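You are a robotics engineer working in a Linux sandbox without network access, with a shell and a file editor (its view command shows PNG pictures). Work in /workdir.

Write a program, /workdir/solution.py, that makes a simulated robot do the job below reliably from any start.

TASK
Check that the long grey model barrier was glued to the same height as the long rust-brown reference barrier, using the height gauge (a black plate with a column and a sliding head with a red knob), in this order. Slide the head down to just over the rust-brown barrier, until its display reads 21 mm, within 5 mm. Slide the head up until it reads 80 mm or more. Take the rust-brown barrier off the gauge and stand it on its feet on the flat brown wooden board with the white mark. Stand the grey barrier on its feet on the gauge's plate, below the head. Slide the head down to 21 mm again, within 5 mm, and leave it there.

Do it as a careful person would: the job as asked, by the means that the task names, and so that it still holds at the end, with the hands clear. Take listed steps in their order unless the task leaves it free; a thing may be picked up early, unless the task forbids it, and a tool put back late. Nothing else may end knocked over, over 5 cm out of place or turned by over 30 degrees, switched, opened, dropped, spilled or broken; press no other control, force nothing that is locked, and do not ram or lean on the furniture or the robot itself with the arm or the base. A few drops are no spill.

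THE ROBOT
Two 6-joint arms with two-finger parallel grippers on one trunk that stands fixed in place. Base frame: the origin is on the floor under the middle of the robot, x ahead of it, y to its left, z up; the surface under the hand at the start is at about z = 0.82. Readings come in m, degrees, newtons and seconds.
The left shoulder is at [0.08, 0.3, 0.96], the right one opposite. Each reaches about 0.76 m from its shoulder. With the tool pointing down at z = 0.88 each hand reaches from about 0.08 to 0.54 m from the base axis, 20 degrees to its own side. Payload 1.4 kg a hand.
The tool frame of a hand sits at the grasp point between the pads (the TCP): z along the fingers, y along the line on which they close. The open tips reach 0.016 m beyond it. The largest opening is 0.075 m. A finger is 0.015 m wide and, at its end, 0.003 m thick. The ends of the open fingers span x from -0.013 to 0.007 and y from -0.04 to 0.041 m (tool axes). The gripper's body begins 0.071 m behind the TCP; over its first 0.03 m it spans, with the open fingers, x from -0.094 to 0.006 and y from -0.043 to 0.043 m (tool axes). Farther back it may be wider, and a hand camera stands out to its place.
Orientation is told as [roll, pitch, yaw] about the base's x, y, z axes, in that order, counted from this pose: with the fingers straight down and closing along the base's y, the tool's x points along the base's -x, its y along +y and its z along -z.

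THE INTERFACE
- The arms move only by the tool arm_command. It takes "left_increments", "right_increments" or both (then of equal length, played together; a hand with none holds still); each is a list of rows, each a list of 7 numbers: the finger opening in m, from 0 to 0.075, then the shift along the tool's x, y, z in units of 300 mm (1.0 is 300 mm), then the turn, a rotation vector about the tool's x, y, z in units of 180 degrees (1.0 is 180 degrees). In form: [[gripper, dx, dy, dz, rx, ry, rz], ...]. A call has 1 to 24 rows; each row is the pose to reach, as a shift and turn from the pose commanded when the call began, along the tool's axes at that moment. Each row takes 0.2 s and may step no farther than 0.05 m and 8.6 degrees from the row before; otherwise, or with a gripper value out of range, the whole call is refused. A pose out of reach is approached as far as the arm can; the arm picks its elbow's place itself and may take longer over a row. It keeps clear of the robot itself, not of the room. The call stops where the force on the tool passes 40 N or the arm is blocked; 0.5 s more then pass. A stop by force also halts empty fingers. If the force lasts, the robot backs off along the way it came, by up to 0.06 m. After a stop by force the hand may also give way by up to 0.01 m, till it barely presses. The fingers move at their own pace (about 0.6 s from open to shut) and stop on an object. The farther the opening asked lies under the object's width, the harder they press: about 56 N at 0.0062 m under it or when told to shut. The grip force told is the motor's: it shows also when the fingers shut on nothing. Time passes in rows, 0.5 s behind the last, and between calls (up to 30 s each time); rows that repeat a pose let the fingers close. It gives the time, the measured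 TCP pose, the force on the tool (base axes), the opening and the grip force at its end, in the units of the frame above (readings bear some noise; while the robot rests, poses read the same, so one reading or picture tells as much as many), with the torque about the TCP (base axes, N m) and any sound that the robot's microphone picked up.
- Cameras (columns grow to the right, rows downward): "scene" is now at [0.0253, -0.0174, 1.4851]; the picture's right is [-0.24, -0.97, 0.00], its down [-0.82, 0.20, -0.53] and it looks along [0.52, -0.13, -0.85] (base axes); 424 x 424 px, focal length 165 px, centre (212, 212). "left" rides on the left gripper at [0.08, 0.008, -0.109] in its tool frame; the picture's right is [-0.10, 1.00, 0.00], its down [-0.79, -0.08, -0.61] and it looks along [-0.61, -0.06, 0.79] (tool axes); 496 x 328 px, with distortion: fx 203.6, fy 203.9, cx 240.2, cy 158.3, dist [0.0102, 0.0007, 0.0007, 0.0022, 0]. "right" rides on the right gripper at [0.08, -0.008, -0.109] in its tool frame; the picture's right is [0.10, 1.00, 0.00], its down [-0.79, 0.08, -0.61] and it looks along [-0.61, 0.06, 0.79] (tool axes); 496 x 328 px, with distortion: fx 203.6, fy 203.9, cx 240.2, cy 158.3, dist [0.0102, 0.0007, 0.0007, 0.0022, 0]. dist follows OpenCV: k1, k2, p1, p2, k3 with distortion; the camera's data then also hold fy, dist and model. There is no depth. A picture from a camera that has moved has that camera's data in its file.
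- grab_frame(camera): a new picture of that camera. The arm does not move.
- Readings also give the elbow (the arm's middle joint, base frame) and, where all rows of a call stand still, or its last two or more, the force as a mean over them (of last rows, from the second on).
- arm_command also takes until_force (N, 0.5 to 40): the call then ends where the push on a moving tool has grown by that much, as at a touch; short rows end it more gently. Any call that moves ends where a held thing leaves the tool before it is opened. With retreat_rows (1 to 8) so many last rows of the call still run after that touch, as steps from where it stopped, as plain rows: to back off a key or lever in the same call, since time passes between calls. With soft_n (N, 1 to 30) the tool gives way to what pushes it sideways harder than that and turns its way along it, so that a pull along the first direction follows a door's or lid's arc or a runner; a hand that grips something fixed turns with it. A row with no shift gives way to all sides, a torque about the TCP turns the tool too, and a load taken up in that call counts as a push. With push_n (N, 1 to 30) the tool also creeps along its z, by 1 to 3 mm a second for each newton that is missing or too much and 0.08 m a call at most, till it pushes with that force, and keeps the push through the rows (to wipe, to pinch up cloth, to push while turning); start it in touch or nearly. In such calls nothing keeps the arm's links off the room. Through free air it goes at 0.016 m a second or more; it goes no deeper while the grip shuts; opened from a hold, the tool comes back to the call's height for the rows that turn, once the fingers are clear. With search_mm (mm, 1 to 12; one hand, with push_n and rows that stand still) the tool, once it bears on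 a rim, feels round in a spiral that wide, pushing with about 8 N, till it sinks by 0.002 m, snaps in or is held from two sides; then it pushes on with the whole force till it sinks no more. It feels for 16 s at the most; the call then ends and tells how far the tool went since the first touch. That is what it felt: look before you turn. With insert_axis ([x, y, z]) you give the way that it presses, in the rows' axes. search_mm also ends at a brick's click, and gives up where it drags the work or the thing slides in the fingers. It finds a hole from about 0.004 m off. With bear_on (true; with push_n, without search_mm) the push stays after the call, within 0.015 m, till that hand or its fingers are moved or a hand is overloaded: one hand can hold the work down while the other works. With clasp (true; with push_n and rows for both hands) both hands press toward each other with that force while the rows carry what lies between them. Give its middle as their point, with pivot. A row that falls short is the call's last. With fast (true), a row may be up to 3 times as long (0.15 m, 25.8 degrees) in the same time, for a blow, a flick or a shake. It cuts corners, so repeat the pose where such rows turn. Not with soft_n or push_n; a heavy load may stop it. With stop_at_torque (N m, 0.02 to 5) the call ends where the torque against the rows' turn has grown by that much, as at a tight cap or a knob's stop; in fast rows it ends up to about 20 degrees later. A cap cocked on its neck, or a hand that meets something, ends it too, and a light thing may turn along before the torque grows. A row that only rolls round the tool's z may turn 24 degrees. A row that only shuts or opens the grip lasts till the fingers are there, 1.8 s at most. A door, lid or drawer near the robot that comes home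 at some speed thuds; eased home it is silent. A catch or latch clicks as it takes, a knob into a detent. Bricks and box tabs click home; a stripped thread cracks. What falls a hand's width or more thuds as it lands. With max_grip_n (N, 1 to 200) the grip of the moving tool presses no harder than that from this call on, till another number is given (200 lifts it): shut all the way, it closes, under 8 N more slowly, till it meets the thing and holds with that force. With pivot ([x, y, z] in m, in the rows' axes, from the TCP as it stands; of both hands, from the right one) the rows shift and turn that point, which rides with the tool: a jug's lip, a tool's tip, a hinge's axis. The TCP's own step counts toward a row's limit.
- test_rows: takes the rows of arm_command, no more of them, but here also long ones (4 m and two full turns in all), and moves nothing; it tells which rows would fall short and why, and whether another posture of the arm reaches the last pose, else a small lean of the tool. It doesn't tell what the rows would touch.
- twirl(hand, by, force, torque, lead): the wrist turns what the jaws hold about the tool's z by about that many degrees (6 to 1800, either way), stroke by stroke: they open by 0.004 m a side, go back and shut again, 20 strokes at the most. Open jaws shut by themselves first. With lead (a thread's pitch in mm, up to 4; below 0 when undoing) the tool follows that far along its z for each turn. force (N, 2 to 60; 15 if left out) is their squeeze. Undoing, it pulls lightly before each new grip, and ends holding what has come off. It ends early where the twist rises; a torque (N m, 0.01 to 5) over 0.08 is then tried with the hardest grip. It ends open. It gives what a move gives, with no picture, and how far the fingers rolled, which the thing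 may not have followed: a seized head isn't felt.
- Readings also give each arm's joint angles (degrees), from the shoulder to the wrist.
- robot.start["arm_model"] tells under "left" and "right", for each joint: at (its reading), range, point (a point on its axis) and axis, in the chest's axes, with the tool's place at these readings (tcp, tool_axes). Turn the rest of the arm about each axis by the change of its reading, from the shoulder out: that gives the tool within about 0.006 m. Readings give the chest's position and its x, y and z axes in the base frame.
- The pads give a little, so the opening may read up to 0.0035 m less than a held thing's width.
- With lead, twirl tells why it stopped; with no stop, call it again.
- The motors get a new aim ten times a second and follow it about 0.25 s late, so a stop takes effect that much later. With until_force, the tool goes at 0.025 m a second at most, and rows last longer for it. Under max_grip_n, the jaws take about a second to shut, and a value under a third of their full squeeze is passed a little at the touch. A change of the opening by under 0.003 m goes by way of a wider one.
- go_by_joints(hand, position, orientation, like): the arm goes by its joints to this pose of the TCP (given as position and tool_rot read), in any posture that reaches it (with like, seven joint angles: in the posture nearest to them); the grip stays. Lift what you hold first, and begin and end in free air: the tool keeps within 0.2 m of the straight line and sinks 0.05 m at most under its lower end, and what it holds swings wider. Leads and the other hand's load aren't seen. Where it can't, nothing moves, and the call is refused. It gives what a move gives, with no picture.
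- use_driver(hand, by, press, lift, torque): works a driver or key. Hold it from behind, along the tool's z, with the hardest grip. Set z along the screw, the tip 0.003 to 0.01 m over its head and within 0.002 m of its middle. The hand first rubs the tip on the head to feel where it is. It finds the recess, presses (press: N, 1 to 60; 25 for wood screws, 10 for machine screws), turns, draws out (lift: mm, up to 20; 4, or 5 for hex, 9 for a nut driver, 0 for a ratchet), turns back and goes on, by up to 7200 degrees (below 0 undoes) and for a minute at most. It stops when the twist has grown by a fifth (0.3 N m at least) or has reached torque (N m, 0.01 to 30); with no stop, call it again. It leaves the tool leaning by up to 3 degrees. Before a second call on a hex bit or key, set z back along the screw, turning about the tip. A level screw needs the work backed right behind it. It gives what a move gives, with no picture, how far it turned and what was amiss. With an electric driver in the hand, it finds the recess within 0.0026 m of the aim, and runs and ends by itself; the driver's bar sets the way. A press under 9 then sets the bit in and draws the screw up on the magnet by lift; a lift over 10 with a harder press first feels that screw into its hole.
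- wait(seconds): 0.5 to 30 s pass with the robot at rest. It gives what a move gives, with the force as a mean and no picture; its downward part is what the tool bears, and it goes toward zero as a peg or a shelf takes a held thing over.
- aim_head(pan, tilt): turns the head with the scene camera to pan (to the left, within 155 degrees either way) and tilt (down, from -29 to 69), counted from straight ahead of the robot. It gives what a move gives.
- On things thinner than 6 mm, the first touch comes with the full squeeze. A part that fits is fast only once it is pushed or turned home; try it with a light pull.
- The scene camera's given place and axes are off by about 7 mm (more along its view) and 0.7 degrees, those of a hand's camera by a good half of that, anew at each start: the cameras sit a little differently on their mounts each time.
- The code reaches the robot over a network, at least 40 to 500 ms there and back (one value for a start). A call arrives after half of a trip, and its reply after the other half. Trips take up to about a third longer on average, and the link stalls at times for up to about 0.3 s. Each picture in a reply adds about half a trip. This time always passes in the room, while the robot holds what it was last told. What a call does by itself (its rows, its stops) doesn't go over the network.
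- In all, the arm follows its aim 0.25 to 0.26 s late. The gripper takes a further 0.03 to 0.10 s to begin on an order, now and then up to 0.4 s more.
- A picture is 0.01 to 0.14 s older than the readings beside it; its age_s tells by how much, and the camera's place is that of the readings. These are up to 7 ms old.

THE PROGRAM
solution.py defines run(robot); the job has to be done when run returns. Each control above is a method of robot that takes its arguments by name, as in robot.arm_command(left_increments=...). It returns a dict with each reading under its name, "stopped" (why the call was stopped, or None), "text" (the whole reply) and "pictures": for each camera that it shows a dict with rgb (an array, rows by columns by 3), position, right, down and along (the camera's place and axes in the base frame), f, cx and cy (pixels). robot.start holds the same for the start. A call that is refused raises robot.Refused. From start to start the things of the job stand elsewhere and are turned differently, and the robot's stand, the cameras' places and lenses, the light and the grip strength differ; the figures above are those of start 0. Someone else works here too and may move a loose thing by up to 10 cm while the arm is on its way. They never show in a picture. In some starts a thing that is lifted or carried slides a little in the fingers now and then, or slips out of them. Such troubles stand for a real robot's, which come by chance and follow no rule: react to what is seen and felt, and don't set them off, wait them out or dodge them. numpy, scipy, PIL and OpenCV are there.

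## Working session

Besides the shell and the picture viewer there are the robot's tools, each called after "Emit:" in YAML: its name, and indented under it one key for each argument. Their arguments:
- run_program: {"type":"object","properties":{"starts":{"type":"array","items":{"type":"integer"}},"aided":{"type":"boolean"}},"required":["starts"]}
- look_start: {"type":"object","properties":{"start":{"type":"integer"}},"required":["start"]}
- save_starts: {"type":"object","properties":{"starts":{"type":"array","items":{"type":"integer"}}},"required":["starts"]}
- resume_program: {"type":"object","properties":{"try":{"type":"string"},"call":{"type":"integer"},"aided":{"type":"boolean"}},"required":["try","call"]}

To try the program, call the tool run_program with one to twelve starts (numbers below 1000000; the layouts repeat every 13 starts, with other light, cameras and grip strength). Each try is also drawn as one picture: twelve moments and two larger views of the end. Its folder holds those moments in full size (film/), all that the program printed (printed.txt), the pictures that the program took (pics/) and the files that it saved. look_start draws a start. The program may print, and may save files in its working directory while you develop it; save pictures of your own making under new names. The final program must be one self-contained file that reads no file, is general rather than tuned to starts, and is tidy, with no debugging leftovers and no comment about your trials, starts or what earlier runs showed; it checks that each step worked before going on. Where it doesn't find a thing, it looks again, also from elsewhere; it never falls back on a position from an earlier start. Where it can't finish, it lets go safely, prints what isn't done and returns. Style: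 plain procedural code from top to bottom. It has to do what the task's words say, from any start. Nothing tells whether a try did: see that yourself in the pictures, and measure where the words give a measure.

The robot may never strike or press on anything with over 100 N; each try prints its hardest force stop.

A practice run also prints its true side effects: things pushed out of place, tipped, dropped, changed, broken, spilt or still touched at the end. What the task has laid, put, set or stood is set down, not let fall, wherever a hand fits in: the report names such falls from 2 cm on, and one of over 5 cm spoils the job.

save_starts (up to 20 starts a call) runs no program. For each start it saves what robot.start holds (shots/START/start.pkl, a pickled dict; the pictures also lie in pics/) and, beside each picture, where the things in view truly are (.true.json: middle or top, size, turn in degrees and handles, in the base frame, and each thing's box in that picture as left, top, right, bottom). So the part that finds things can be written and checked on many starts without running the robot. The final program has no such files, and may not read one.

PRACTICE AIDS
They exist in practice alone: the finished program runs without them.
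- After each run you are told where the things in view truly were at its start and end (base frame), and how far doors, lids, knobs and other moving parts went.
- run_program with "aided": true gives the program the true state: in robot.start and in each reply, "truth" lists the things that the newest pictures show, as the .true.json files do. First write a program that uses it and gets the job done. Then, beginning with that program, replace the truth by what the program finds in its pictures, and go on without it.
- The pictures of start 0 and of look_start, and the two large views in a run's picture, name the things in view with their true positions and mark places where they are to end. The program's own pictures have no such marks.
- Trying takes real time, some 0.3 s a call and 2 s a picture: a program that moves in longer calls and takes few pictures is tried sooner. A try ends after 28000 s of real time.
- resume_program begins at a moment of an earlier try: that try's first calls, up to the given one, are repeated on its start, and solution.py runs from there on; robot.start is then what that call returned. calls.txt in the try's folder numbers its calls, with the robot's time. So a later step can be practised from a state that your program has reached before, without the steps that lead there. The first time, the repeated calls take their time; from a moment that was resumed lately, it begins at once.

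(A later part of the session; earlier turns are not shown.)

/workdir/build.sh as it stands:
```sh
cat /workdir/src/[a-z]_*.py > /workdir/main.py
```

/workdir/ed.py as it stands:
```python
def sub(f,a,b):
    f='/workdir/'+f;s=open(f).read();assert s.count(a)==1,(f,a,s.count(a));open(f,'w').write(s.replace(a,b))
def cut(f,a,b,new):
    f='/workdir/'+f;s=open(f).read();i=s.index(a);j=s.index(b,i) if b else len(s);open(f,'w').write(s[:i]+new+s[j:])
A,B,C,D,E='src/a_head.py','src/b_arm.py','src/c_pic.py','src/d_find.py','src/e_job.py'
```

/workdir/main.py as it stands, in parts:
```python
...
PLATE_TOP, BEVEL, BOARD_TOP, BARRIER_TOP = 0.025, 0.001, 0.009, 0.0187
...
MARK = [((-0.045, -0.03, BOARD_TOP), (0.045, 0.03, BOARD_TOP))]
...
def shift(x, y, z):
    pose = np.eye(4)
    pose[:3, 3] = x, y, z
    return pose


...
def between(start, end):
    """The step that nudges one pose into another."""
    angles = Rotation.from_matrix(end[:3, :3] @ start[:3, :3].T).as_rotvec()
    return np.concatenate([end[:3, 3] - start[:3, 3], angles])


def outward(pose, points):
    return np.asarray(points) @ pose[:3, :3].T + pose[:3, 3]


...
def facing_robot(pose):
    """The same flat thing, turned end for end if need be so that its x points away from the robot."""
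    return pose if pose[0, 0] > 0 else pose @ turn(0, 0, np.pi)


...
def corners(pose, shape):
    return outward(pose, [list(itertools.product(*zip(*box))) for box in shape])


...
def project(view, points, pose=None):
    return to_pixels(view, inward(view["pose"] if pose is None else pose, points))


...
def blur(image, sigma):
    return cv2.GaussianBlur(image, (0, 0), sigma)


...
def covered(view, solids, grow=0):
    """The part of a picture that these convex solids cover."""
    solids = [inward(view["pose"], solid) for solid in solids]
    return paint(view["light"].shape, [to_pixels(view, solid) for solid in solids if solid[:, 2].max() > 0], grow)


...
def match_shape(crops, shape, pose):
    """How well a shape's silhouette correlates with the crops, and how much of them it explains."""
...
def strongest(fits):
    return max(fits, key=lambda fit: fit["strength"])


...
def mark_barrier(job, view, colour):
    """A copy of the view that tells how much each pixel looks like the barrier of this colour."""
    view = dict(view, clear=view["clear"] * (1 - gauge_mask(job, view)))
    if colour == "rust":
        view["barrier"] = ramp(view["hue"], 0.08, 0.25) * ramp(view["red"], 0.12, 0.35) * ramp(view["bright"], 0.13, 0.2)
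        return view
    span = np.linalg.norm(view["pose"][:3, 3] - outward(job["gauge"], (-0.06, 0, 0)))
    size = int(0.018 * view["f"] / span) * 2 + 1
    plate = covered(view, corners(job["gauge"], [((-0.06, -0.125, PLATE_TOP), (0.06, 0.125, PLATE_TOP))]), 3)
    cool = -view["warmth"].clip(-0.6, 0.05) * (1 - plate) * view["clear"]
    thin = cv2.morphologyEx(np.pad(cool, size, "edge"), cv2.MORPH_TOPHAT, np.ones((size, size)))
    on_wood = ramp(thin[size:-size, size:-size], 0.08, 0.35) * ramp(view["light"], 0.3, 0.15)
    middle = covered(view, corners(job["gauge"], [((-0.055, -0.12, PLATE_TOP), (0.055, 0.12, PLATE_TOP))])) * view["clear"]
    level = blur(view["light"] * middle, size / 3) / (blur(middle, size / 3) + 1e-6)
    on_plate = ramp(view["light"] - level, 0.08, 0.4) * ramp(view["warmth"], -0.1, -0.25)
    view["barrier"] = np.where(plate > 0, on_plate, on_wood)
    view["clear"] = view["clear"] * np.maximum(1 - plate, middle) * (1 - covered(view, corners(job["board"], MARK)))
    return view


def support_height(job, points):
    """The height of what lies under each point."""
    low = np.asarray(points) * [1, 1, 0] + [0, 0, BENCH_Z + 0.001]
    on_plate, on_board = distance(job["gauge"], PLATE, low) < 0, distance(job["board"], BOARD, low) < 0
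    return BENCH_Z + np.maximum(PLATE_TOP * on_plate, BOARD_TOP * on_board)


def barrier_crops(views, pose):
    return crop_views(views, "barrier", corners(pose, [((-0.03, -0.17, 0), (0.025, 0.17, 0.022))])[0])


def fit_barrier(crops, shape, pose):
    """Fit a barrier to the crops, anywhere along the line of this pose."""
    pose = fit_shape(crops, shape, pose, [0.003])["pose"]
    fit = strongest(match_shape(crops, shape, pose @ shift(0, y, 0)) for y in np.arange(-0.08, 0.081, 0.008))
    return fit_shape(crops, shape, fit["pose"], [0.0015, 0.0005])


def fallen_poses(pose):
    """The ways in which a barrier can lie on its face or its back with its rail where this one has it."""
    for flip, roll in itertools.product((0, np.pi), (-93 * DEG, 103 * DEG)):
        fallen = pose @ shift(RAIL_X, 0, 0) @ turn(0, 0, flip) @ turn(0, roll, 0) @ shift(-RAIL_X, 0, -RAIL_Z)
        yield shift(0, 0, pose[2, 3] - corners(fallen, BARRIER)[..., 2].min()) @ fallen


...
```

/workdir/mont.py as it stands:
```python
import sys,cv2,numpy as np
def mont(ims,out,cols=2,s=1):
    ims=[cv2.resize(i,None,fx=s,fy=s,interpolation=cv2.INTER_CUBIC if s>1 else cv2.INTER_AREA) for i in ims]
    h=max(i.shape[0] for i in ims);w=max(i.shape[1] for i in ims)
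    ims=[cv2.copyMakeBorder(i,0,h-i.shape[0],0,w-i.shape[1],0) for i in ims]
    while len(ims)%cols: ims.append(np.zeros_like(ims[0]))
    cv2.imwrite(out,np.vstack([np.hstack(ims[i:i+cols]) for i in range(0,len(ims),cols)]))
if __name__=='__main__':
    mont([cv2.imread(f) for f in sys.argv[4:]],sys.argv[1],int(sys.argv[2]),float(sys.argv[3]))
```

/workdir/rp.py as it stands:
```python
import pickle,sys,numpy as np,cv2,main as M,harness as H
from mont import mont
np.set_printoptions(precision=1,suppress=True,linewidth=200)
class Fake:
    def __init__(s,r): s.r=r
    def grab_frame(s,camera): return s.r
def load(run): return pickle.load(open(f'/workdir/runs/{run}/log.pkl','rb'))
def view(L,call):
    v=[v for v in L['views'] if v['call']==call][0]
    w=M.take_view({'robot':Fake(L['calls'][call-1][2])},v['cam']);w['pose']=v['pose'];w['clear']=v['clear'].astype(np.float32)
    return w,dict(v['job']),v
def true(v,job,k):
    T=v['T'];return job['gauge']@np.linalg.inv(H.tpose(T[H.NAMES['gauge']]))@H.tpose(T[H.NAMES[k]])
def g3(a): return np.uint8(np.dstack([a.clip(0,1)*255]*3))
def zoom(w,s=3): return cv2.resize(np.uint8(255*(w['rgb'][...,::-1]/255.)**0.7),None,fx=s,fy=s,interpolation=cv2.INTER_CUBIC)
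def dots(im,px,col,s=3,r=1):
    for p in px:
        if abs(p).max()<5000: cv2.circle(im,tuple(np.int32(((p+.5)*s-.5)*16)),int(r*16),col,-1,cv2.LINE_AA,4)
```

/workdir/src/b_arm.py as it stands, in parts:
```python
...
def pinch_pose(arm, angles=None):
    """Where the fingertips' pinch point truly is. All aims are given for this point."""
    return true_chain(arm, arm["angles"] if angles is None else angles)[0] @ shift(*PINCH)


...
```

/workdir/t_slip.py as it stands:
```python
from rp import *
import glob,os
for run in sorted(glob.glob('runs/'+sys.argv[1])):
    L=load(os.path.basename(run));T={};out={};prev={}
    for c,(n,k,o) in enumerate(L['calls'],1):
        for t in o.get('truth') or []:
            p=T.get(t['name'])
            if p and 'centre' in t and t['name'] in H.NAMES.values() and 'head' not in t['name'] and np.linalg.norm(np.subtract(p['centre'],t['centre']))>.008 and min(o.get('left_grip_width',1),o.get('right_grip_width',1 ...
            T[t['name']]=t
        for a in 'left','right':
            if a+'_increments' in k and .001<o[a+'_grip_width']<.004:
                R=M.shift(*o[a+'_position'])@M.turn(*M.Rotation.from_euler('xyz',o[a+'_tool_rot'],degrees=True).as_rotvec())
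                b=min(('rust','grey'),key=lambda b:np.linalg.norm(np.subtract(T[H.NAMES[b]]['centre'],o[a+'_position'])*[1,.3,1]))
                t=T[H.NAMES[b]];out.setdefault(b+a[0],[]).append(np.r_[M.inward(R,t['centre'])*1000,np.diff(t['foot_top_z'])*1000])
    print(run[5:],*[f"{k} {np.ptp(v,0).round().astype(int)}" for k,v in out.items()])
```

Emit:
run_program:
  starts: [0,13,26,39,21,31,32,33,23,38]
  aided: true

```text
start 0: the program ran to its end; ended at 300 s after 181 calls; force stops 0; side effects: none; picture: runs/012_start0/film.png
truly, at the start (base frame, m): height gauge head middle [0.657, -0.074, 0.943], slid to 0.0588 (shut 0.0, open 0.095); rusty model barrier middle [0.612, -0.05, 0.854], turned -90.0 degrees; diorama base board middle [0.445, -0.031, 0.824], turned 78.0 degrees; grey model barrier middle [0.545, -0.025, 0.829], turned -91.0 degrees; height gauge plate top [0.612, -0.07, 0.845], turned -90.0 degrees; ruler middle [0.68, 0.43, 0.821], turned -90.0 degrees; height gauge middle [0.63, -0.07, 0.915], turned -90.0 degrees; sanding block middle [0.73, 0.21, 0.835], turned 0.0 degrees; top drawer middle [0.568, 0.39, 0.537], slid to 0.0 (shut 0.0, open 0.315); glued barrier rail middle [0.79, -0.391, 0.836], turned -106.0 degrees; glued barrier post middle [0.816, -0.324, 0.832], turned -106.0 degrees; cutting mat middle [0.815, -0.45, 0.821], turned -90.0 degrees
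truly, at the end (base frame, m): height gauge head middle [0.657, -0.074, 0.907], slid to 0.0223 (shut 0.0, open 0.095); rusty model barrier middle [0.447, -0.02, 0.838], turned -101.0 degrees; diorama base board middle [0.445, -0.031, 0.824], turned 78.0 degrees; grey model barrier middle [0.618, -0.067, 0.854], turned -93.0 degrees; height gauge plate top [0.612, -0.07, 0.845], turned -90.0 degrees; sanding block middle [0.73, 0.21, 0.835], turned 0.0 degrees; height gauge middle [0.63, -0.07, 0.915], turned -90.0 degrees; glued barrier rail middle [0.79, -0.391, 0.836], turned -106.0 degrees; ruler middle [0.68, 0.43, 0.821], turned -90.0 degrees; glued barrier post middle [0.816, -0.324, 0.832], turned -106.0 degrees; cutting mat middle [0.815, -0.45, 0.821], turned -90.0 degrees
truly, parts that move: height gauge head slides from 0 (shut) to 95 (open) mm: 58.8 at the start, 22.3 to 91 on the way, 22.3 at the end; top drawer slides from 0 (shut) to 315 (open) mm: 0 at the start, 0 to 0 on the way, 0 at the end
Done: the head is at 22 mm over the grey barrier.
END [('rust', 0), ('grey', 0)]

start 13: the program ran to its end; ended at 272 s after 179 calls; force stops 0; side effects: none; picture: runs/012_start13/film.png
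truly, at the start (base frame, m): height gauge head middle [0.657, -0.074, 0.943], slid to 0.0588 (shut 0.0, open 0.095); rusty model barrier middle [0.612, -0.05, 0.854], turned -90.0 degrees; diorama base board middle [0.445, -0.031, 0.824], turned 78.0 degrees; grey model barrier middle [0.545, -0.025, 0.829], turned -91.0 degrees; height gauge plate top [0.612, -0.07, 0.845], turned -90.0 degrees; ruler middle [0.68, 0.43, 0.821], turned -90.0 degrees; height gauge middle [0.63, -0.07, 0.915], turned -90.0 degrees; sanding block middle [0.73, 0.21, 0.835], turned 0.0 degrees; top drawer middle [0.568, 0.39, 0.537], slid to 0.0 (shut 0.0, open 0.315); glued barrier rail middle [0.79, -0.391, 0.836], turned -106.0 degrees; glued barrier post middle [0.816, -0.324, 0.832], turned -106.0 degrees; cutting mat middle [0.815, -0.45, 0.821], turned -90.0 degrees
truly, at the end (base frame, m): height gauge head middle [0.657, -0.074, 0.908], slid to 0.0232 (shut 0.0, open 0.095); rusty model barrier middle [0.448, -0.023, 0.838], turned -103.0 degrees; diorama base board middle [0.445, -0.031, 0.824], turned 78.0 degrees; grey model barrier middle [0.615, -0.069, 0.854], turned -92.0 degrees; height gauge plate top [0.612, -0.07, 0.845], turned -90.0 degrees; sanding block middle [0.73, 0.21, 0.835], turned 0.0 degrees; height gauge middle [0.63, -0.07, 0.915], turned -90.0 degrees; glued barrier rail middle [0.79, -0.391, 0.836], turned -106.0 degrees; ruler middle [0.68, 0.43, 0.821], turned -90.0 degrees; glued barrier post middle [0.816, -0.324, 0.832], turned -106.0 degrees; cutting mat middle [0.815, -0.45, 0.821], turned -90.0 degrees
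truly, parts that move: height gauge head slides from 0 (shut) to 95 (open) mm: 58.8 at the start, 21.8 to 89.2 on the way, 23.2 at the end; top drawer slides from 0 (shut) to 315 (open) mm: 0 at the start, 0 to 0 on the way, 0 at the end
Done: the head is at 24 mm over the grey barrier.
END [('rust', 0), ('grey', 0)]

start 26: the program ran to its end; ended at 333 s after 190 calls; force stops 0; side effects: none; picture: runs/012_start26/film.png
truly, at the start (base frame, m): height gauge head middle [0.657, -0.074, 0.943], slid to 0.0588 (shut 0.0, open 0.095); rusty model barrier middle [0.612, -0.05, 0.854], turned -90.0 degrees; diorama base board middle [0.445, -0.031, 0.824], turned 78.0 degrees; grey model barrier middle [0.545, -0.025, 0.829], turned -91.0 degrees; height gauge plate top [0.612, -0.07, 0.845], turned -90.0 degrees; ruler middle [0.68, 0.43, 0.821], turned -90.0 degrees; height gauge middle [0.63, -0.07, 0.915], turned -90.0 degrees; sanding block middle [0.73, 0.21, 0.835], turned 0.0 degrees; top drawer middle [0.568, 0.39, 0.537], slid to 0.0 (shut 0.0, open 0.315); glued barrier rail middle [0.79, -0.391, 0.836], turned -106.0 degrees; glued barrier post middle [0.816, -0.324, 0.832], turned -106.0 degrees; cutting mat middle [0.815, -0.45, 0.821], turned -90.0 degrees
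truly, at the end (base frame, m): height gauge head middle [0.657, -0.074, 0.906], slid to 0.0217 (shut 0.0, open 0.095); rusty model barrier middle [0.449, -0.022, 0.838], turned -102.0 degrees; diorama base board middle [0.445, -0.031, 0.824], turned 78.0 degrees; grey model barrier middle [0.62, -0.069, 0.854], turned -93.0 degrees; height gauge plate top [0.612, -0.07, 0.845], turned -90.0 degrees; sanding block middle [0.73, 0.21, 0.835], turned 0.0 degrees; height gauge middle [0.63, -0.07, 0.915], turned -90.0 degrees; glued barrier rail middle [0.79, -0.391, 0.836], turned -106.0 degrees; glued barrier post middle [0.816, -0.324, 0.832], turned -106.0 degrees; ruler middle [0.68, 0.43, 0.821], turned -90.0 degrees; cutting mat middle [0.815, -0.45, 0.821], turned -90.0 degrees
truly, parts that move: height gauge head slides from 0 (shut) to 95 (open) mm: 58.8 at the start, 21.7 to 89.7 on the way, 21.7 at the end; top drawer slides from 0 (shut) to 315 (open) mm: 0 at the start, 0 to 0 on the way, 0 at the end
Trying again: the grey barrier has fallen over.
Looking again: the grey barrier was not found.
Done: the head is at 22 mm over the grey barrier.
END [('rust', 0), ('grey', 0)]

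start 39: the program ran to its end; ended at 269 s after 176 calls; force stops 0; side effects: none; picture: runs/012_start39/film.png
truly, at the start (base frame, m): height gauge head middle [0.657, -0.074, 0.943], slid to 0.0588 (shut 0.0, open 0.095); rusty model barrier middle [0.612, -0.05, 0.854], turned -90.0 degrees; diorama base board middle [0.445, -0.031, 0.824], turned 78.0 degrees; grey model barrier middle [0.545, -0.025, 0.829], turned -91.0 degrees; height gauge plate top [0.612, -0.07, 0.845], turned -90.0 degrees; ruler middle [0.68, 0.43, 0.821], turned -90.0 degrees; height gauge middle [0.63, -0.07, 0.915], turned -90.0 degrees; sanding block middle [0.73, 0.21, 0.835], turned 0.0 degrees; top drawer middle [0.568, 0.39, 0.537], slid to 0.0 (shut 0.0, open 0.315); glued barrier rail middle [0.79, -0.391, 0.836], turned -106.0 degrees; glued barrier post middle [0.816, -0.324, 0.832], turned -106.0 degrees; cutting mat middle [0.815, -0.45, 0.821], turned -90.0 degrees
truly, at the end (base frame, m): height gauge head middle [0.657, -0.074, 0.906], slid to 0.0218 (shut 0.0, open 0.095); rusty model barrier middle [0.449, -0.021, 0.838], turned -102.0 degrees; diorama base board middle [0.445, -0.031, 0.824], turned 78.0 degrees; grey model barrier middle [0.617, -0.067, 0.854], turned -93.0 degrees; height gauge plate top [0.612, -0.07, 0.845], turned -90.0 degrees; sanding block middle [0.73, 0.21, 0.835], turned 0.0 degrees; height gauge middle [0.63, -0.07, 0.915], turned -90.0 degrees; glued barrier rail middle [0.79, -0.391, 0.836], turned -106.0 degrees; ruler middle [0.68, 0.43, 0.821], turned -90.0 degrees; glued barrier post middle [0.816, -0.324, 0.832], turned -106.0 degrees; cutting mat middle [0.815, -0.45, 0.821], turned -90.0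 degrees
truly, parts that move: height gauge head slides from 0 (shut) to 95 (open) mm: 58.8 at the start, 21.7 to 88.4 on the way, 21.8 at the end; top drawer slides from 0 (shut) to 315 (open) mm: 0 at the start, 0 to 0 on the way, 0 at the end
Done: the head is at 22 mm over the grey barrier.
END [('rust', 0), ('grey', 0)]

start 21: the program ran to its end; ended at 276 s after 179 calls; force stops 0; side effects: none; picture: runs/012_start21/film.png
truly, at the start (base frame, m): height gauge head middle [0.607, -0.074, 0.943], slid to 0.0588 (shut 0.0, open 0.095); rusty model barrier middle [0.562, -0.05, 0.854], turned -90.0 degrees; diorama base board middle [0.388, -0.045, 0.824], turned 85.0 degrees; grey model barrier middle [0.495, -0.025, 0.829], turned -91.0 degrees; height gauge plate top [0.562, -0.07, 0.845], turned -90.0 degrees; ruler middle [0.63, 0.43, 0.821], turned -90.0 degrees; height gauge middle [0.58, -0.07, 0.915], turned -90.0 degrees; sanding block middle [0.68, 0.21, 0.835], turned 0.0 degrees; glued barrier rail middle [0.74, -0.391, 0.836], turned -106.0 degrees; top drawer middle [0.518, 0.39, 0.537], slid to 0.0 (shut 0.0, open 0.315); cutting mat middle [0.765, -0.45, 0.821], turned -90.0 degrees; barrier rail middle [0.822, -0.375, 0.825], turned -89.0 degrees
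truly, at the end (base frame, m): height gauge head middle [0.607, -0.074, 0.905], slid to 0.0209 (shut 0.0, open 0.095); rusty model barrier middle [0.39, -0.046, 0.838], turned -100.0 degrees; diorama base board middle [0.388, -0.045, 0.824], turned 85.0 degrees; grey model barrier middle [0.563, -0.07, 0.854], turned -90.0 degrees; height gauge plate top [0.562, -0.07, 0.845], turned -90.0 degrees; sanding block middle [0.68, 0.21, 0.835], turned 0.0 degrees; height gauge middle [0.58, -0.07, 0.915], turned -90.0 degrees; glued barrier rail middle [0.74, -0.391, 0.836], turned -106.0 degrees; ruler middle [0.63, 0.43, 0.821], turned -90.0 degrees; glued barrier post middle [0.766, -0.324, 0.832], turned -106.0 degrees; cutting mat middle [0.765, -0.45, 0.821], turned -90.0 degrees
truly, parts that move: height gauge head slides from 0 (shut) to 95 (open) mm: 58.8 at the start, 20.9 to 88 on the way, 20.9 at the end; top drawer slides from 0 (shut) to 315 (open) mm: 0 at the start, 0 to 0 on the way, 0 at the end
Done: the head is at 22 mm over the grey barrier.
END [('rust', 0), ('grey', 0)]

start 31: the program ran to its end; ended at 325 s after 178 calls; force stops 0; side effects: none; picture: runs/012_start31/film.png
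truly, at the start (base frame, m): height gauge head middle [0.607, -0.074, 0.943], slid to 0.0588 (shut 0.0, open 0.095); rusty model barrier middle [0.562, -0.05, 0.854], turned -90.0 degrees; diorama base board middle [0.431, -0.035, 0.824], turned -92.0 degrees; grey model barrier middle [0.495, -0.025, 0.829], turned -91.0 degrees; height gauge plate top [0.562, -0.07, 0.845], turned -90.0 degrees; ruler middle [0.63, 0.43, 0.821], turned -90.0 degrees; sanding block middle [0.68, 0.21, 0.835], turned 0.0 degrees; height gauge middle [0.58, -0.07, 0.915], turned -90.0 degrees; glued barrier rail middle [0.74, -0.391, 0.836], turned -106.0 degrees; glued barrier post middle [0.766, -0.324, 0.832], turned -106.0 degrees; top drawer middle [0.518, 0.39, 0.537], slid to 0.0 (shut 0.0, open 0.315); cutting mat middle [0.765, -0.45, 0.821], turned -90.0 degrees; barrier rail middle [0.822, -0.375, 0.825], turned -89.0 degrees
truly, at the end (base frame, m): height gauge head middle [0.607, -0.074, 0.906], slid to 0.0213 (shut 0.0, open 0.095); rusty model barrier middle [0.432, -0.025, 0.838], turned -96.0 degrees; diorama base board middle [0.431, -0.035, 0.824], turned -92.0 degrees; grey model barrier middle [0.567, -0.07, 0.854], turned -90.0 degrees; height gauge plate top [0.562, -0.07, 0.845], turned -90.0 degrees; sanding block middle [0.68, 0.21, 0.835], turned 0.0 degrees; height gauge middle [0.58, -0.07, 0.915], turned -90.0 degrees; glued barrier rail middle [0.74, -0.391, 0.836], turned -106.0 degrees; ruler middle [0.63, 0.43, 0.821], turned -90.0 degrees; glued barrier post middle [0.766, -0.324, 0.832], turned -106.0 degrees; cutting mat middle [0.765, -0.45, 0.821], turned -90.0 degrees
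truly, parts that move: height gauge head slides from 0 (shut) to 95 (open) mm: 58.8 at the start, 20.6 to 89.4 on the way, 21.3 at the end; top drawer slides from 0 (shut) to 315 (open) mm: 0 at the start, 0 to 0 on the way, 0 at the end
Done: the head is at 21 mm over the grey barrier.
END [('rust', 0), ('grey', 0)]

start 32: the program ran to its end; ended at 285 s after 175 calls; force stops 0; side effects: none; picture: runs/012_start32/film.png
truly, at the start (base frame, m): height gauge head middle [0.607, -0.074, 0.943], slid to 0.0588 (shut 0.0, open 0.095); rusty model barrier middle [0.562, -0.05, 0.854], turned -90.0 degrees; diorama base board middle [0.397, 0.093, 0.824], turned -84.0 degrees; grey model barrier middle [0.495, -0.025, 0.829], turned -91.0 degrees; height gauge plate top [0.562, -0.07, 0.845], turned -90.0 degrees; ruler middle [0.63, 0.43, 0.821], turned -90.0 degrees; height gauge middle [0.58, -0.07, 0.915], turned -90.0 degrees; sanding block middle [0.68, 0.21, 0.835], turned 0.0 degrees; glued barrier rail middle [0.74, -0.391, 0.836], turned -106.0 degrees; top drawer middle [0.518, 0.39, 0.537], slid to 0.0 (shut 0.0, open 0.315); cutting mat middle [0.765, -0.45, 0.821], turned -90.0 degrees; barrier rail middle [0.822, -0.375, 0.825], turned -89.0 degrees
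truly, at the end (base frame, m): height gauge head middle [0.607, -0.074, 0.907], slid to 0.0225 (shut 0.0, open 0.095); rusty model barrier middle [0.4, 0.079, 0.838], turned -84.0 degrees; diorama base board middle [0.397, 0.093, 0.824], turned -84.0 degrees; grey model barrier middle [0.561, -0.068, 0.854], turned -90.0 degrees; height gauge plate top [0.562, -0.07, 0.845], turned -90.0 degrees; sanding block middle [0.68, 0.21, 0.835], turned 0.0 degrees; height gauge middle [0.58, -0.07, 0.915], turned -90.0 degrees; glued barrier rail middle [0.74, -0.391, 0.836], turned -106.0 degrees; ruler middle [0.63, 0.43, 0.821], turned -90.0 degrees; glued barrier post middle [0.766, -0.324, 0.832], turned -106.0 degrees; cutting mat middle [0.765, -0.45, 0.821], turned -90.0 degrees
truly, parts that move: height gauge head slides from 0 (shut) to 95 (open) mm: 58.8 at the start, 21.7 to 88.7 on the way, 22.5 at the end; top drawer slides from 0 (shut) to 315 (open) mm: 0 at the start, 0 to 0 on the way, 0 at the end
Done: the head is at 23 mm over the grey barrier.
END [('rust', 0), ('grey', 0)]

start 33: the program ran to its end; ended at 279 s after 173 calls; force stops 0; side effects: none; picture: runs/012_start33/film.png
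truly, at the start (base frame, m): height gauge head middle [0.607, -0.024, 0.943], slid to 0.0588 (shut 0.0, open 0.095); rusty model barrier middle [0.562, 0.0, 0.854], turned -90.0 degrees; diorama base board middle [0.398, 0.0, 0.824], turned -77.0 degrees; grey model barrier middle [0.495, 0.025, 0.829], turned -91.0 degrees; height gauge plate top [0.562, -0.02, 0.845], turned -90.0 degrees; sanding block middle [0.68, 0.26, 0.835], turned 0.0 degrees; ruler middle [0.63, 0.48, 0.821], turned -90.0 degrees; height gauge middle [0.58, -0.02, 0.915], turned -90.0 degrees; cutting mat middle [0.765, -0.4, 0.821], turned -90.0 degrees; top drawer middle [0.518, 0.44, 0.537], slid to 0.0 (shut 0.0, open 0.315); barrier rail middle [0.822, -0.325, 0.825], turned -89.0 degrees; offcut tin middle [0.84, 0.265, 0.84], turned -90.0 degrees
truly, at the end (base frame, m): height gauge head middle [0.607, -0.024, 0.906], slid to 0.0219 (shut 0.0, open 0.095); rusty model barrier middle [0.403, -0.012, 0.838], turned -78.0 degrees; diorama base board middle [0.398, 0.0, 0.824], turned -78.0 degrees; grey model barrier middle [0.562, -0.02, 0.854], turned -90.0 degrees; height gauge plate top [0.562, -0.02, 0.845], turned -90.0 degrees; sanding block middle [0.68, 0.26, 0.835], turned 0.0 degrees; height gauge middle [0.58, -0.02, 0.915], turned -90.0 degrees; glued barrier rail middle [0.74, -0.341, 0.836], turned -106.0 degrees; glued barrier post middle [0.766, -0.274, 0.832], turned -106.0 degrees; ruler middle [0.63, 0.48, 0.821], turned -90.0 degrees; cutting mat middle [0.765, -0.4, 0.821], turned -90.0 degrees
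truly, parts that move: height gauge head slides from 0 (shut) to 95 (open) mm: 58.8 at the start, 21.9 to 88.5 on the way, 21.9 at the end; top drawer slides from 0 (shut) to 315 (open) mm: 0 at the start, 0 to 0 on the way, 0 at the end
Done: the head is at 22 mm over the grey barrier.
END [('rust', 0), ('grey', 0)]

start 23: the program ran to its end; ended at 267 s after 180 calls; force stops 0; side effects: none; picture: runs/012_start23/film.png
truly, at the start (base frame, m): height gauge head middle [0.607, 0.026, 0.943], slid to 0.0588 (shut 0.0, open 0.095); rusty model barrier middle [0.562, 0.05, 0.854], turned -90.0 degrees; diorama base board middle [0.398, -0.022, 0.824], turned -93.0 degrees; grey model barrier middle [0.495, 0.075, 0.829], turned -91.0 degrees; height gauge plate top [0.562, 0.03, 0.845], turned -90.0 degrees; sanding block middle [0.68, 0.31, 0.835], turned 0.0 degrees; height gauge middle [0.58, 0.03, 0.915], turned -90.0 degrees; ruler middle [0.63, 0.53, 0.821], turned -90.0 degrees; glued barrier rail middle [0.74, -0.291, 0.836], turned -106.0 degrees; cutting mat middle [0.765, -0.35, 0.821], turned -90.0 degrees; glued barrier post middle [0.766, -0.224, 0.832], turned -106.0 degrees; top drawer middle [0.518, 0.49, 0.537], slid to 0.0 (shut 0.0, open 0.315); super glue cap middle [0.75, -0.535, 0.895], turned -105.0 degrees; super glue bottle middle [0.75, -0.535, 0.865], turned -105.0 degrees; pigment dish middle [0.65, -0.64, 0.826], turned -90.0 degrees; barrier rail middle [0.822, -0.275, 0.825], turned -89.0 degrees
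truly, at the end (base frame, m): height gauge head middle [0.607, 0.026, 0.907], slid to 0.0224 (shut 0.0, open 0.095); rusty model barrier middle [0.399, -0.022, 0.838], turned -100.0 degrees; diorama base board middle [0.398, -0.022, 0.824], turned -93.0 degrees; grey model barrier middle [0.563, 0.03, 0.854], turned -90.0 degrees; height gauge plate top [0.562, 0.03, 0.845], turned -90.0 degrees; sanding block middle [0.68, 0.31, 0.835], turned 0.0 degrees; height gauge middle [0.58, 0.03, 0.915], turned -90.0 degrees; glued barrier rail middle [0.74, -0.291, 0.836], turned -106.0 degrees; ruler middle [0.63, 0.53, 0.821], turned -90.0 degrees; glued barrier post middle [0.766, -0.224, 0.832], turned -106.0 degrees; cutting mat middle [0.765, -0.35, 0.821], turned -90.0 degrees
truly, parts that move: height gauge head slides from 0 (shut) to 95 (open) mm: 58.8 at the start, 21.3 to 90.4 on the way, 22.4 at the end; top drawer slides from 0 (shut) to 315 (open) mm: 0 at the start, 0 to 0 on the way, 0 at the end
Done: the head is at 22 mm over the grey barrier.
END [('rust', 0), ('grey', 0)]

start 38: the program ran to its end; ended at 293 s after 177 calls; force stops 0; side effects: none; picture: runs/012_start38/film.png
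truly, at the start (base frame, m): height gauge head middle [0.557, 0.026, 0.943], slid to 0.0588 (shut 0.0, open 0.095); rusty model barrier middle [0.512, 0.05, 0.854], turned -90.0 degrees; diorama base board middle [0.361, -0.029, 0.824], turned -98.0 degrees; grey model barrier middle [0.445, 0.075, 0.829], turned -91.0 degrees; height gauge plate top [0.512, 0.03, 0.845], turned -90.0 degrees; sanding block middle [0.63, 0.31, 0.835], turned 0.0 degrees; glued barrier rail middle [0.69, -0.291, 0.836], turned -106.0 degrees; ruler middle [0.58, 0.53, 0.821], turned -90.0 degrees; height gauge middle [0.53, 0.03, 0.915], turned -90.0 degrees; cutting mat middle [0.715, -0.35, 0.821], turned -90.0 degrees; barrier rail middle [0.772, -0.275, 0.825], turned -89.0 degrees; super glue cap middle [0.7, -0.535, 0.895], turned -105.0 degrees; super glue bottle middle [0.7, -0.535, 0.865], turned -105.0 degrees; offcut tin middle [0.79, 0.315, 0.84], turned -90.0 degrees; pigment dish middle [0.6, -0.64, 0.826], turned -90.0 degrees; top drawer middle [0.468, 0.49, 0.537], slid to 0.0 (shut 0.0, open 0.315)
truly, at the end (base frame, m): height gauge head middle [0.557, 0.026, 0.907], slid to 0.022 (shut 0.0, open 0.095); rusty model barrier middle [0.363, -0.025, 0.838], turned -100.0 degrees; diorama base board middle [0.361, -0.029, 0.824], turned -98.0 degrees; grey model barrier middle [0.515, 0.028, 0.854], turned -90.0 degrees; height gauge plate top [0.512, 0.03, 0.845], turned -90.0 degrees; sanding block middle [0.63, 0.31, 0.835], turned 0.0 degrees; height gauge middle [0.53, 0.03, 0.915], turned -90.0 degrees; glued barrier rail middle [0.69, -0.291, 0.836], turned -106.0 degrees; ruler middle [0.58, 0.53, 0.821], turned -90.0 degrees; glued barrier post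 middle [0.716, -0.224, 0.832], turned -106.0 degrees; cutting mat middle [0.715, -0.35, 0.821], turned -90.0 degrees
truly, parts that move: height gauge head slides from 0 (shut) to 95 (open) mm: 58.8 at the start, 22 to 89.6 on the way, 22 at the end; top drawer slides from 0 (shut) to 315 (open) mm: 0 at the start, 0 to 0 on the way, 0 at the end
Done: the head is at 22 mm over the grey barrier.
END [('rust', 0), ('grey', 0)]
```

```bash
cd /workdir && grep -n "find_barrier\|TRUE grey" runs/012_start26/dev.txt | tail -22 | cut -c1-200; for s in 0 13 39 21 31; do grep "find_barrier grey" runs/012_start$s/dev.txt | tail -2 | cut -c1-150; done; python t_slip.py '012_*' | cut -c1-200
```

```text
149:[117 204s] find_barrier rust r0.88 s9.3m0.76a0.57 err [-0.7 -4.1  0. ] -0.1 x1 tilt0 
150:[117 204s] find_barrier grey r0.94 s9.3m0.85a0.56 err [ 1.5 -1.   0. ] -0.7 x1 tilt0 
156:[122 219s] find_barrier grey r0.81 s14.1m0.89a0.73 err [-0.5 -1.   0. ] -0.0 x1 tilt0 
160:[125 223s] find_barrier grey r0.80 s15.0m0.89a0.75 err [-0.5 -1.   0. ] -0.4 x1 tilt0 
165:[129 228s] find_barrier grey r0.80 s13.8m0.84a0.69 err [-0.5  0.5  0. ] -0.0 x1 tilt0 
169:[133 234s]    TRUE grey model barrier [0.547, -0.025, 0.83] -91.0 tilt 2 [0.82, 0.839]
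171:[134 237s]    TRUE grey model barrier [0.544, -0.025, 0.862] -91.0 tilt 2 [0.851, 0.872]
175:[137 241s]    TRUE grey model barrier [0.614, -0.069, 0.873] -93.0 tilt 9 [0.862, 0.884]
179:[140 244s]    TRUE grey model barrier [0.615, -0.069, 0.864] -93.0 tilt 9 [0.853, 0.876]
181:[141 246s]    TRUE grey model barrier [0.614, -0.069, 0.862] -93.0 tilt 8 [0.851, 0.874]
184:[143 248s]    TRUE grey model barrier [0.615, -0.069, 0.856] -92.0 tilt 8 [0.845, 0.867]
186:[144 249s]    TRUE grey model barrier [0.615, -0.069, 0.859] -92.0 tilt 8 [0.848, 0.87]
187:[145 250s]    TRUE grey model barrier [0.617, -0.069, 0.856] -93.0 tilt 11 [0.845, 0.867]
189:[146 252s]    TRUE grey model barrier [0.62, -0.069, 0.854] -93.0 tilt 0 [0.845, 0.864]
199:[154 266s] find_barrier rust r0.89 s9.3m0.75a0.57 err [-0.4 -2.6  0. ] -0.1 x1 tilt0 
200:[154 266s] find_barrier grey r1.18 s3.2m0.42a0.20 s3.0m0.46a0.29 err [-162.1  135.7   -5.6] 111.5 x-0 tilt0 cpu2.5
205:[157 266s] find_barrier rust r0.88 s9.3m0.76a0.57 err [-0.4 -2.6  0. ] -0.1 x1 tilt0 
206:[157 266s] find_barrier TROUBLE the grey barrier was not found 
212:[161 280s] find_barrier rust r0.86 s11.3m0.72a0.54 err [-0.4 -2.6  0. ] -0.1 x1 tilt0 
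213:[161 280s] find_barrier grey r0.97 s5.8m0.48a0.28 s5.1m0.45a0.23 err [ 1.7 -2.3  0. ] 0.7 x1 tilt0 cpu2.6
249:[190 332s] find_barrier rust r0.89 s9.2m0.76a0.56 err [-0.1 -1.1  0. ] -0.1 x1 tilt0 
250:[190 332s] find_barrier grey r0.98 s3.3m0.45a0.24 s3.2m0.55a0.24 s3.2m0.55a0.24 err [ 1.  -2.3  0. ] 1.0 x1 tilt0 cpu2.4
[154 252s] find_barrier grey r0.97 s4.5m0.51a0.28 s4.5m0.49a0.28 s4.1m0.47a0.24 err [ 1.1 -0.   0. ] 0.6 x1 tilt0 cpu2.4
[181 299s] find_barrier grey r0.96 s4.6m0.61a0.34 s4.6m0.61a0.34 s3.9m0.51a0.26 err [ 0.5 -1.5  0. ] -0.1 x1 tilt0 cpu2.4
[152 229s] find_barrier grey r0.97 s5.3m0.54a0.33 s5.3m0.53a0.33 s4.8m0.50a0.28 err [0.5 0.3 0. ] -0.7 x1 tilt0 cpu2.4
[179 272s] find_barrier grey r0.98 s5.2m0.62a0.38 s5.2m0.61a0.38 s4.3m0.49a0.28 err [-0.1 -1.3  0. ] -1.0 x1 tilt0 cpu2.5
[149 226s] find_barrier grey r0.98 s4.9m0.53a0.31 s4.8m0.53a0.30 s4.4m0.50a0.26 err [ 1.  -0.7  0. ] 0.7 x1 tilt0 cpu2.4
[176 268s] find_barrier grey r0.98 s5.1m0.66a0.37 s5.1m0.66a0.37 s4.2m0.54a0.28 err [ 0.7 -0.7  0. ] -0.0 x1 tilt0 cpu2.5
[152 232s] find_barrier grey r0.98 s4.8m0.52a0.30 s4.7m0.51a0.30 s4.4m0.48a0.26 err [ 1. -0.  0.] 0.0 x1 tilt0 cpu2.4
[179 276s] find_barrier grey r0.98 s4.8m0.61a0.35 s4.8m0.61a0.34 s4.0m0.51a0.26 err [ 1. -1.  0.] 0.0 x1 tilt0 cpu2.5
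[151 273s] find_barrier grey r0.98 s5.1m0.54a0.32 s5.1m0.52a0.31 s4.5m0.49a0.27 err [ 1.  -1.5  0. ] 0.3 x1 tilt0 cpu2.5
[178 324s] find_barrier grey r0.97 s5.1m0.63a0.37 s5.1m0.62a0.37 s4.3m0.52a0.28 err [ 0.5 -1.   0. ] 0.3 x1 tilt0 cpu2.3
012_start0 rustl [3 2 2 6] greyr [4 2 2 4]
012_start13 rustl [3 2 2 6] greyr [3 3 2 4]
012_start21 rustl [4 2 2 3] greyr [6 2 0 0]
012_start23 rustl [5 3 3 2] greyl [2 1 1 1]
012_start26 rustl [4 3 2 6] greyr [3 3 2 4]
012_start31 rustl [3 2 3 2] greyr [4 2 2 1]
012_start32 rustl [1 3 3 2] greyr [3 1 1 0]
012_start33 rustr [4 4 1 1] greyl [3 2 2 2]
012_start38 rustl [6 2 2 3] greyl [3 2 1 1]
012_start39 rustl [3 2 1 4] greyr [3 3 2 4]
```

```bash
cd /workdir && python - <<'E'
from rp import *
H.S['f']=open('/dev/null','w')
rows=[]
for run,cs in ('012_start26',(152,153)),('012_start26',(188,189)),('012_start21',(150,151)),('012_start38',None):
    L=load(run);calls=[v['call'] for v in L['views']]
    cs=cs or calls[-2:]
    V=[view(L,k) for k in cs];job,v=V[-1][1:];ims=[]
    g=true(v,job,'grey')
    for w,_,_ in V:
        c=np.int32(M.project(w,M.outward(job['gauge'],(0,0,.025))));win=np.s_[max(0,c[1]-60):max(0,c[1]-60)+100,c[0]-62:c[0]+62]
        m=M.mark_barrier(job,w,'grey');a=g3(m['barrier']*m['clear']);a[m['clear']<.5]=(90,0,0)
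        ims+=[cv2.resize(x[win],None,fx=4,fy=4,interpolation=cv2.INTER_CUBIC) for x in (zoom(w,1),a)]
    rows.append(np.hstack(ims))
cv2.imwrite('v/greyplate.png',np.vstack(rows))
E
```

```text
(no output)
```

View /workdir/v/greyplate.png

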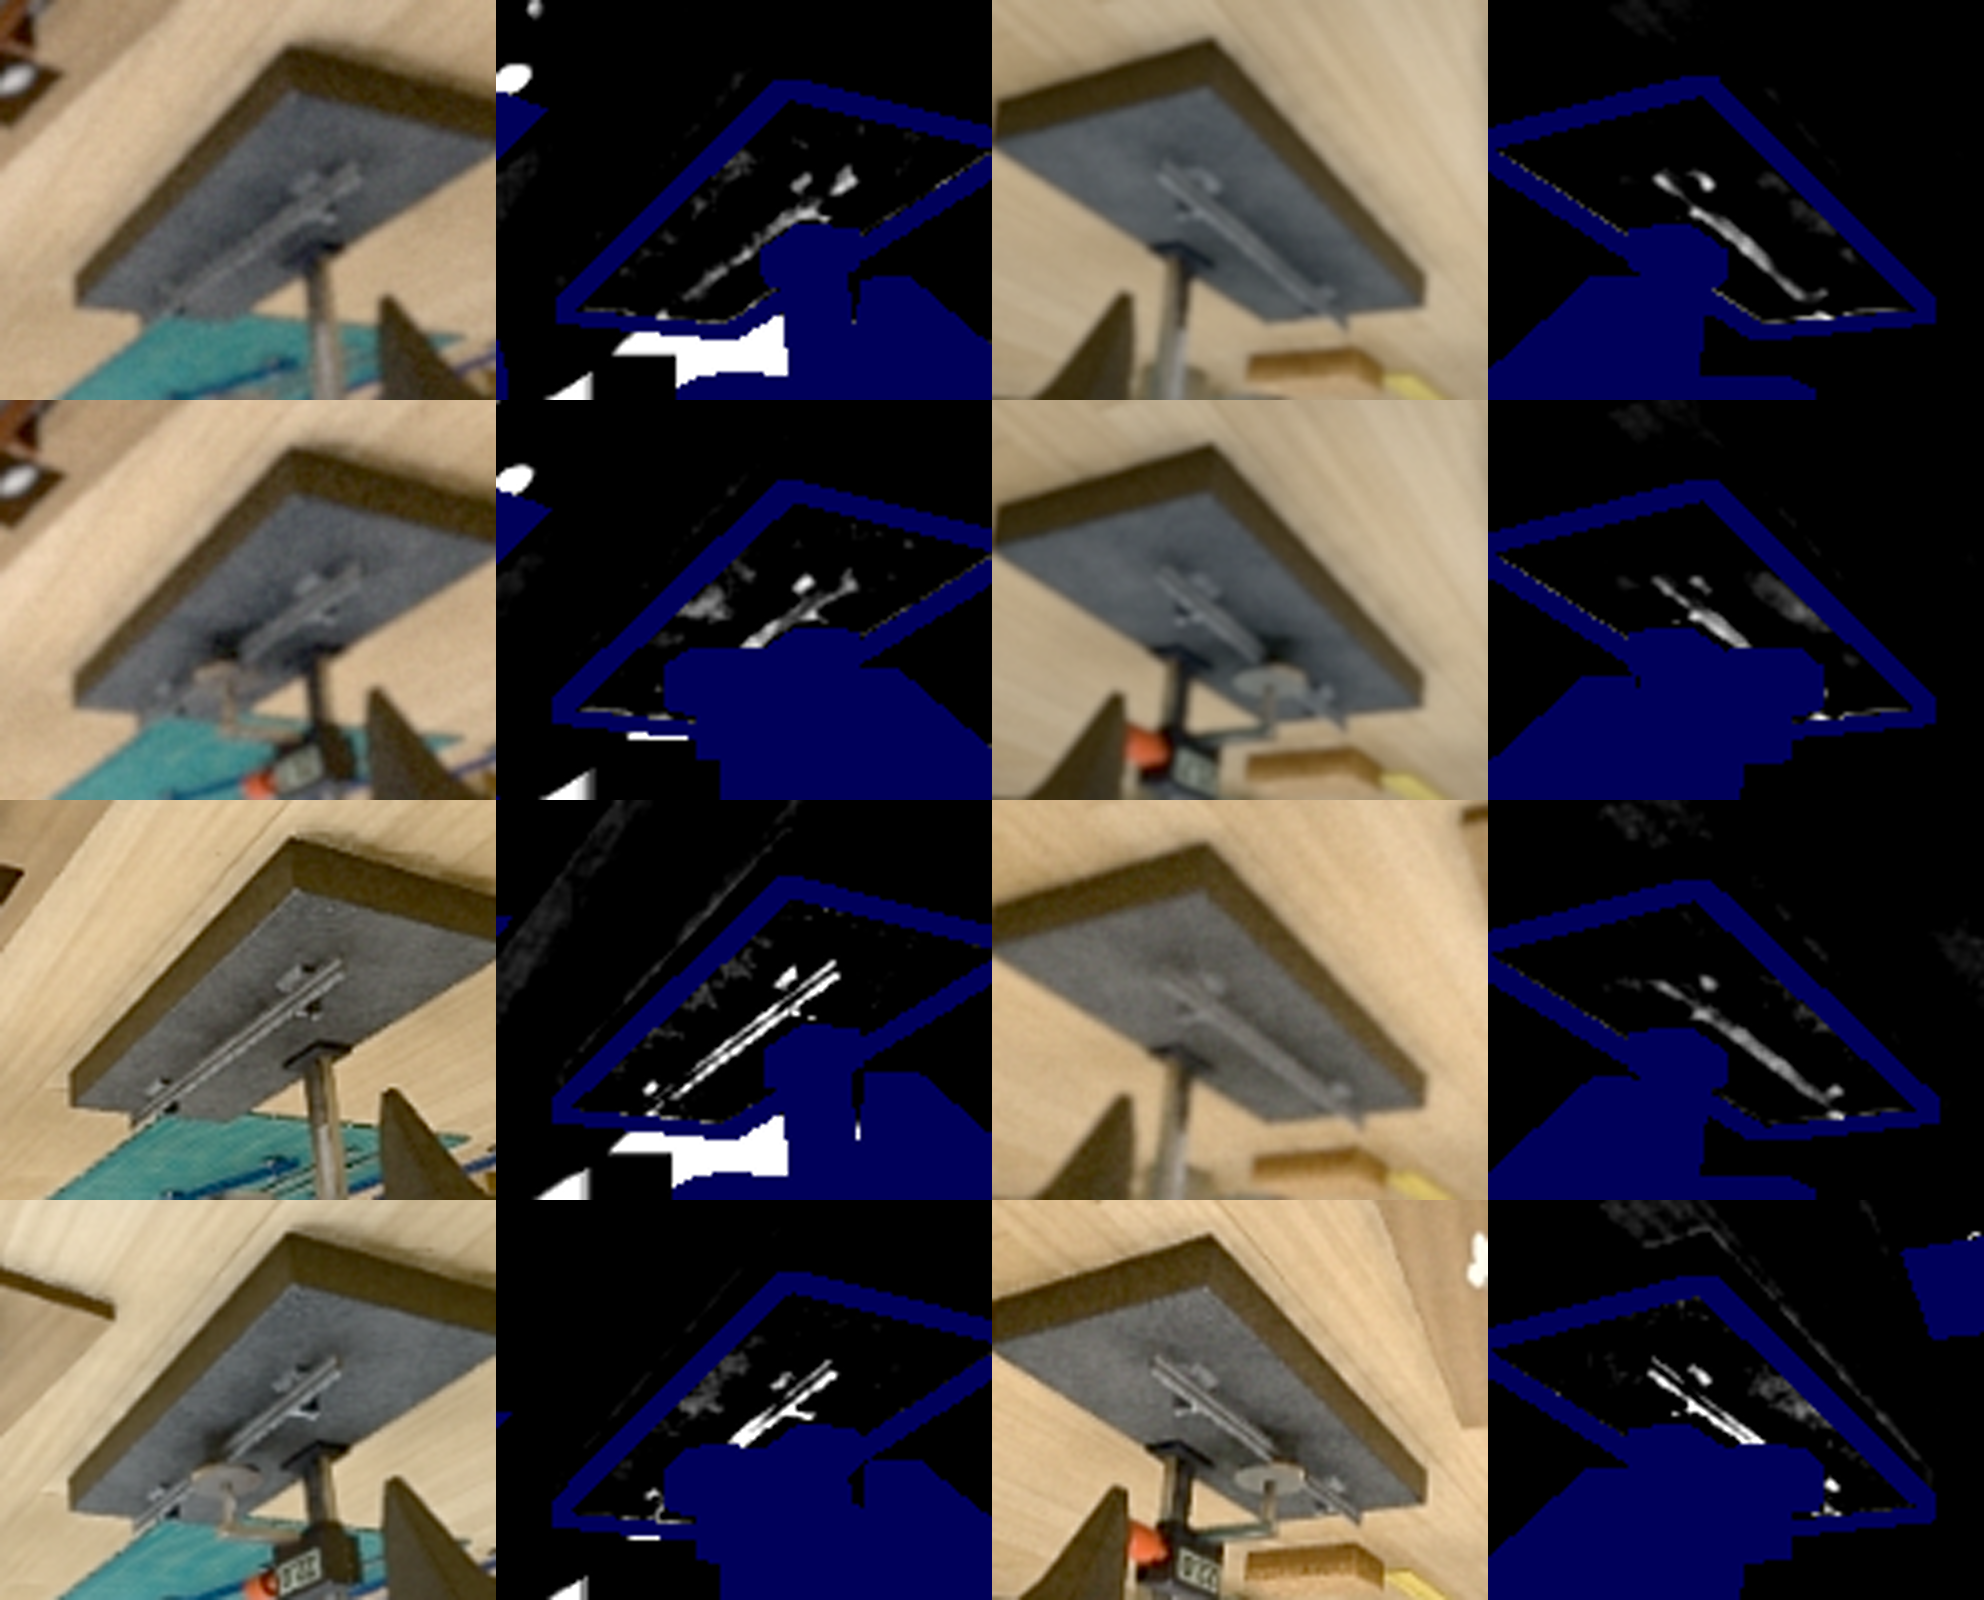

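```bash
cd /workdir && cat > t_gp.py <<'E'
from rp import *
import glob,os,re
H.S['f']=open('/dev/null','w')
if not os.path.exists('/tmp/gp.pkl'):
    cases=[]
    for run in sorted(glob.glob('runs/01[012]_*')):
        L=load(os.path.basename(run));calls=[v['call'] for v in L['views']];seen=set()
        for c in re.findall(r'\[(\d+) \d+s\] find_barrier (?:TROUBLE the )?grey',open(run+'/dev.txt').read()):
            cs=[k for k in calls if k<=int(c)][-2:];vs=[v for v in L['views'] if v['call'] in cs];v=vs[-1];T=v['T'][H.NAMES['grey']]
            key=(T['centre'][2]>.84,T['tilt']>20,v['job']['reading']>.04)
            if key in seen or 'board' not in v['job'] or 'grey' not in v['job'] or M.pinch_pose(v['arm'])[2,3]<.95: continue
            if not key[0] and not key[1]: continue
            seen.add(key);cases.append((run[5:],dict(views=vs,calls={k-1:L['calls'][k-1] for k in cs}),cs))
    pickle.dump(cases,open('/tmp/gp.pkl','wb'))
cases=pickle.load(open('/tmp/gp.pkl','rb'))
def test(verbose=False):
    R=[]
    for run,L,cs in cases:
        V=[view(L,k) for k in cs];job,v=V[-1][1:];T=v['T'][H.NAMES['grey']]
        views=[M.mark_barrier(job,x[0],'grey') for x in V];g=M.facing_robot(true(v,job,'grey'));g[2,3]=M.support_height(job,g[:3,3])
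        fit=M.fit_barrier(M.barrier_crops(views,g),M.BARRIER,g@M.shift(.003,.004,0));crops=M.barrier_crops(views,fit['pose'])
        f=M.strongest(M.fit_barrier(crops,M.BARRIER,p) for p in M.fallen_poses(fit['pose']))
        r=f['match']/M.match_shape(crops,M.BARRIER,fit['pose'])['match'];e=M.between(g,fit['pose'])
        if T['tilt']>20: print('fallen',run,round(fit['match'],2),round(r,2),T['centre'])
        else: R.append((fit['match'],fit['strength'],r,abs(e[0])*1000,abs(e[1])*1000))
    print(len(R));print(np.array2string(np.percentile(R,[0,10,50,90,100],axis=0).T,precision=2))
if __name__=='__main__': test()
E
time python t_gp.py
python - <<'E'
from ed import *
sub(D,'''    middle = covered(view, corners(job["gauge"], [((-0.055, -0.12, PLATE_TOP), (0.055, 0.12, PLATE_TOP))])) * view["clear"]
''','''    middle = cv2.erode(plate, np.ones((13, 13))) * view["clear"]
''')
sub(D,'''    view["clear"] = view["clear"] * np.maximum(1 - plate, middle) * (1 - covered(view, corners(job["board"], MARK)))
''','''    green = cv2.dilate(np.float32(blur(view["hue"], 1) < -0.3), np.ones((7, 7)))
    view["clear"] *= np.maximum(1 - np.maximum(plate, green), middle) * (1 - covered(view, corners(job["board"], MARK)))
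''')
E
sh build.sh; python t_gp.py
```

```text
fallen 010_start21 0.8 1.15 [0.5, -0.026, 0.828]
fallen 010_start26 0.83 1.11 [0.525, -0.025, 0.829]
fallen 010_start26 0.59 1.19 [0.611, -0.073, 0.854]
fallen 010_start26 0.54 1.31 [0.611, -0.073, 0.854]
fallen 011_start26 0.6 1.19 [0.601, -0.07, 0.854]
56
[[0.41 0.47 0.57 0.64 0.71]
 [3.17 3.76 4.8  5.39 6.85]
 [0.95 0.97 0.98 0.99 0.99]
 [0.   0.48 1.2  2.   2.04]
 [0.   0.3  0.98 1.98 3.57]]
fallen 010_start21 0.8 1.16 [0.5, -0.026, 0.828]
fallen 010_start26 0.83 1.11 [0.525, -0.025, 0.829]
fallen 010_start26 0.65 1.17 [0.611, -0.073, 0.854]
fallen 010_start26 0.57 1.29 [0.611, -0.073, 0.854]
fallen 011_start26 0.64 1.18 [0.601, -0.07, 0.854]
56
[[0.59 0.63 0.66 0.71 0.75]
 [3.15 4.02 4.92 5.69 7.  ]
 [0.95 0.97 0.98 0.99 1.  ]
 [0.   0.22 1.   1.51 2.02]
 [0.   0.47 0.52 1.51 2.5 ]]
real	0m15.301s
user	0m14.061s
sys	0m0.955s
```

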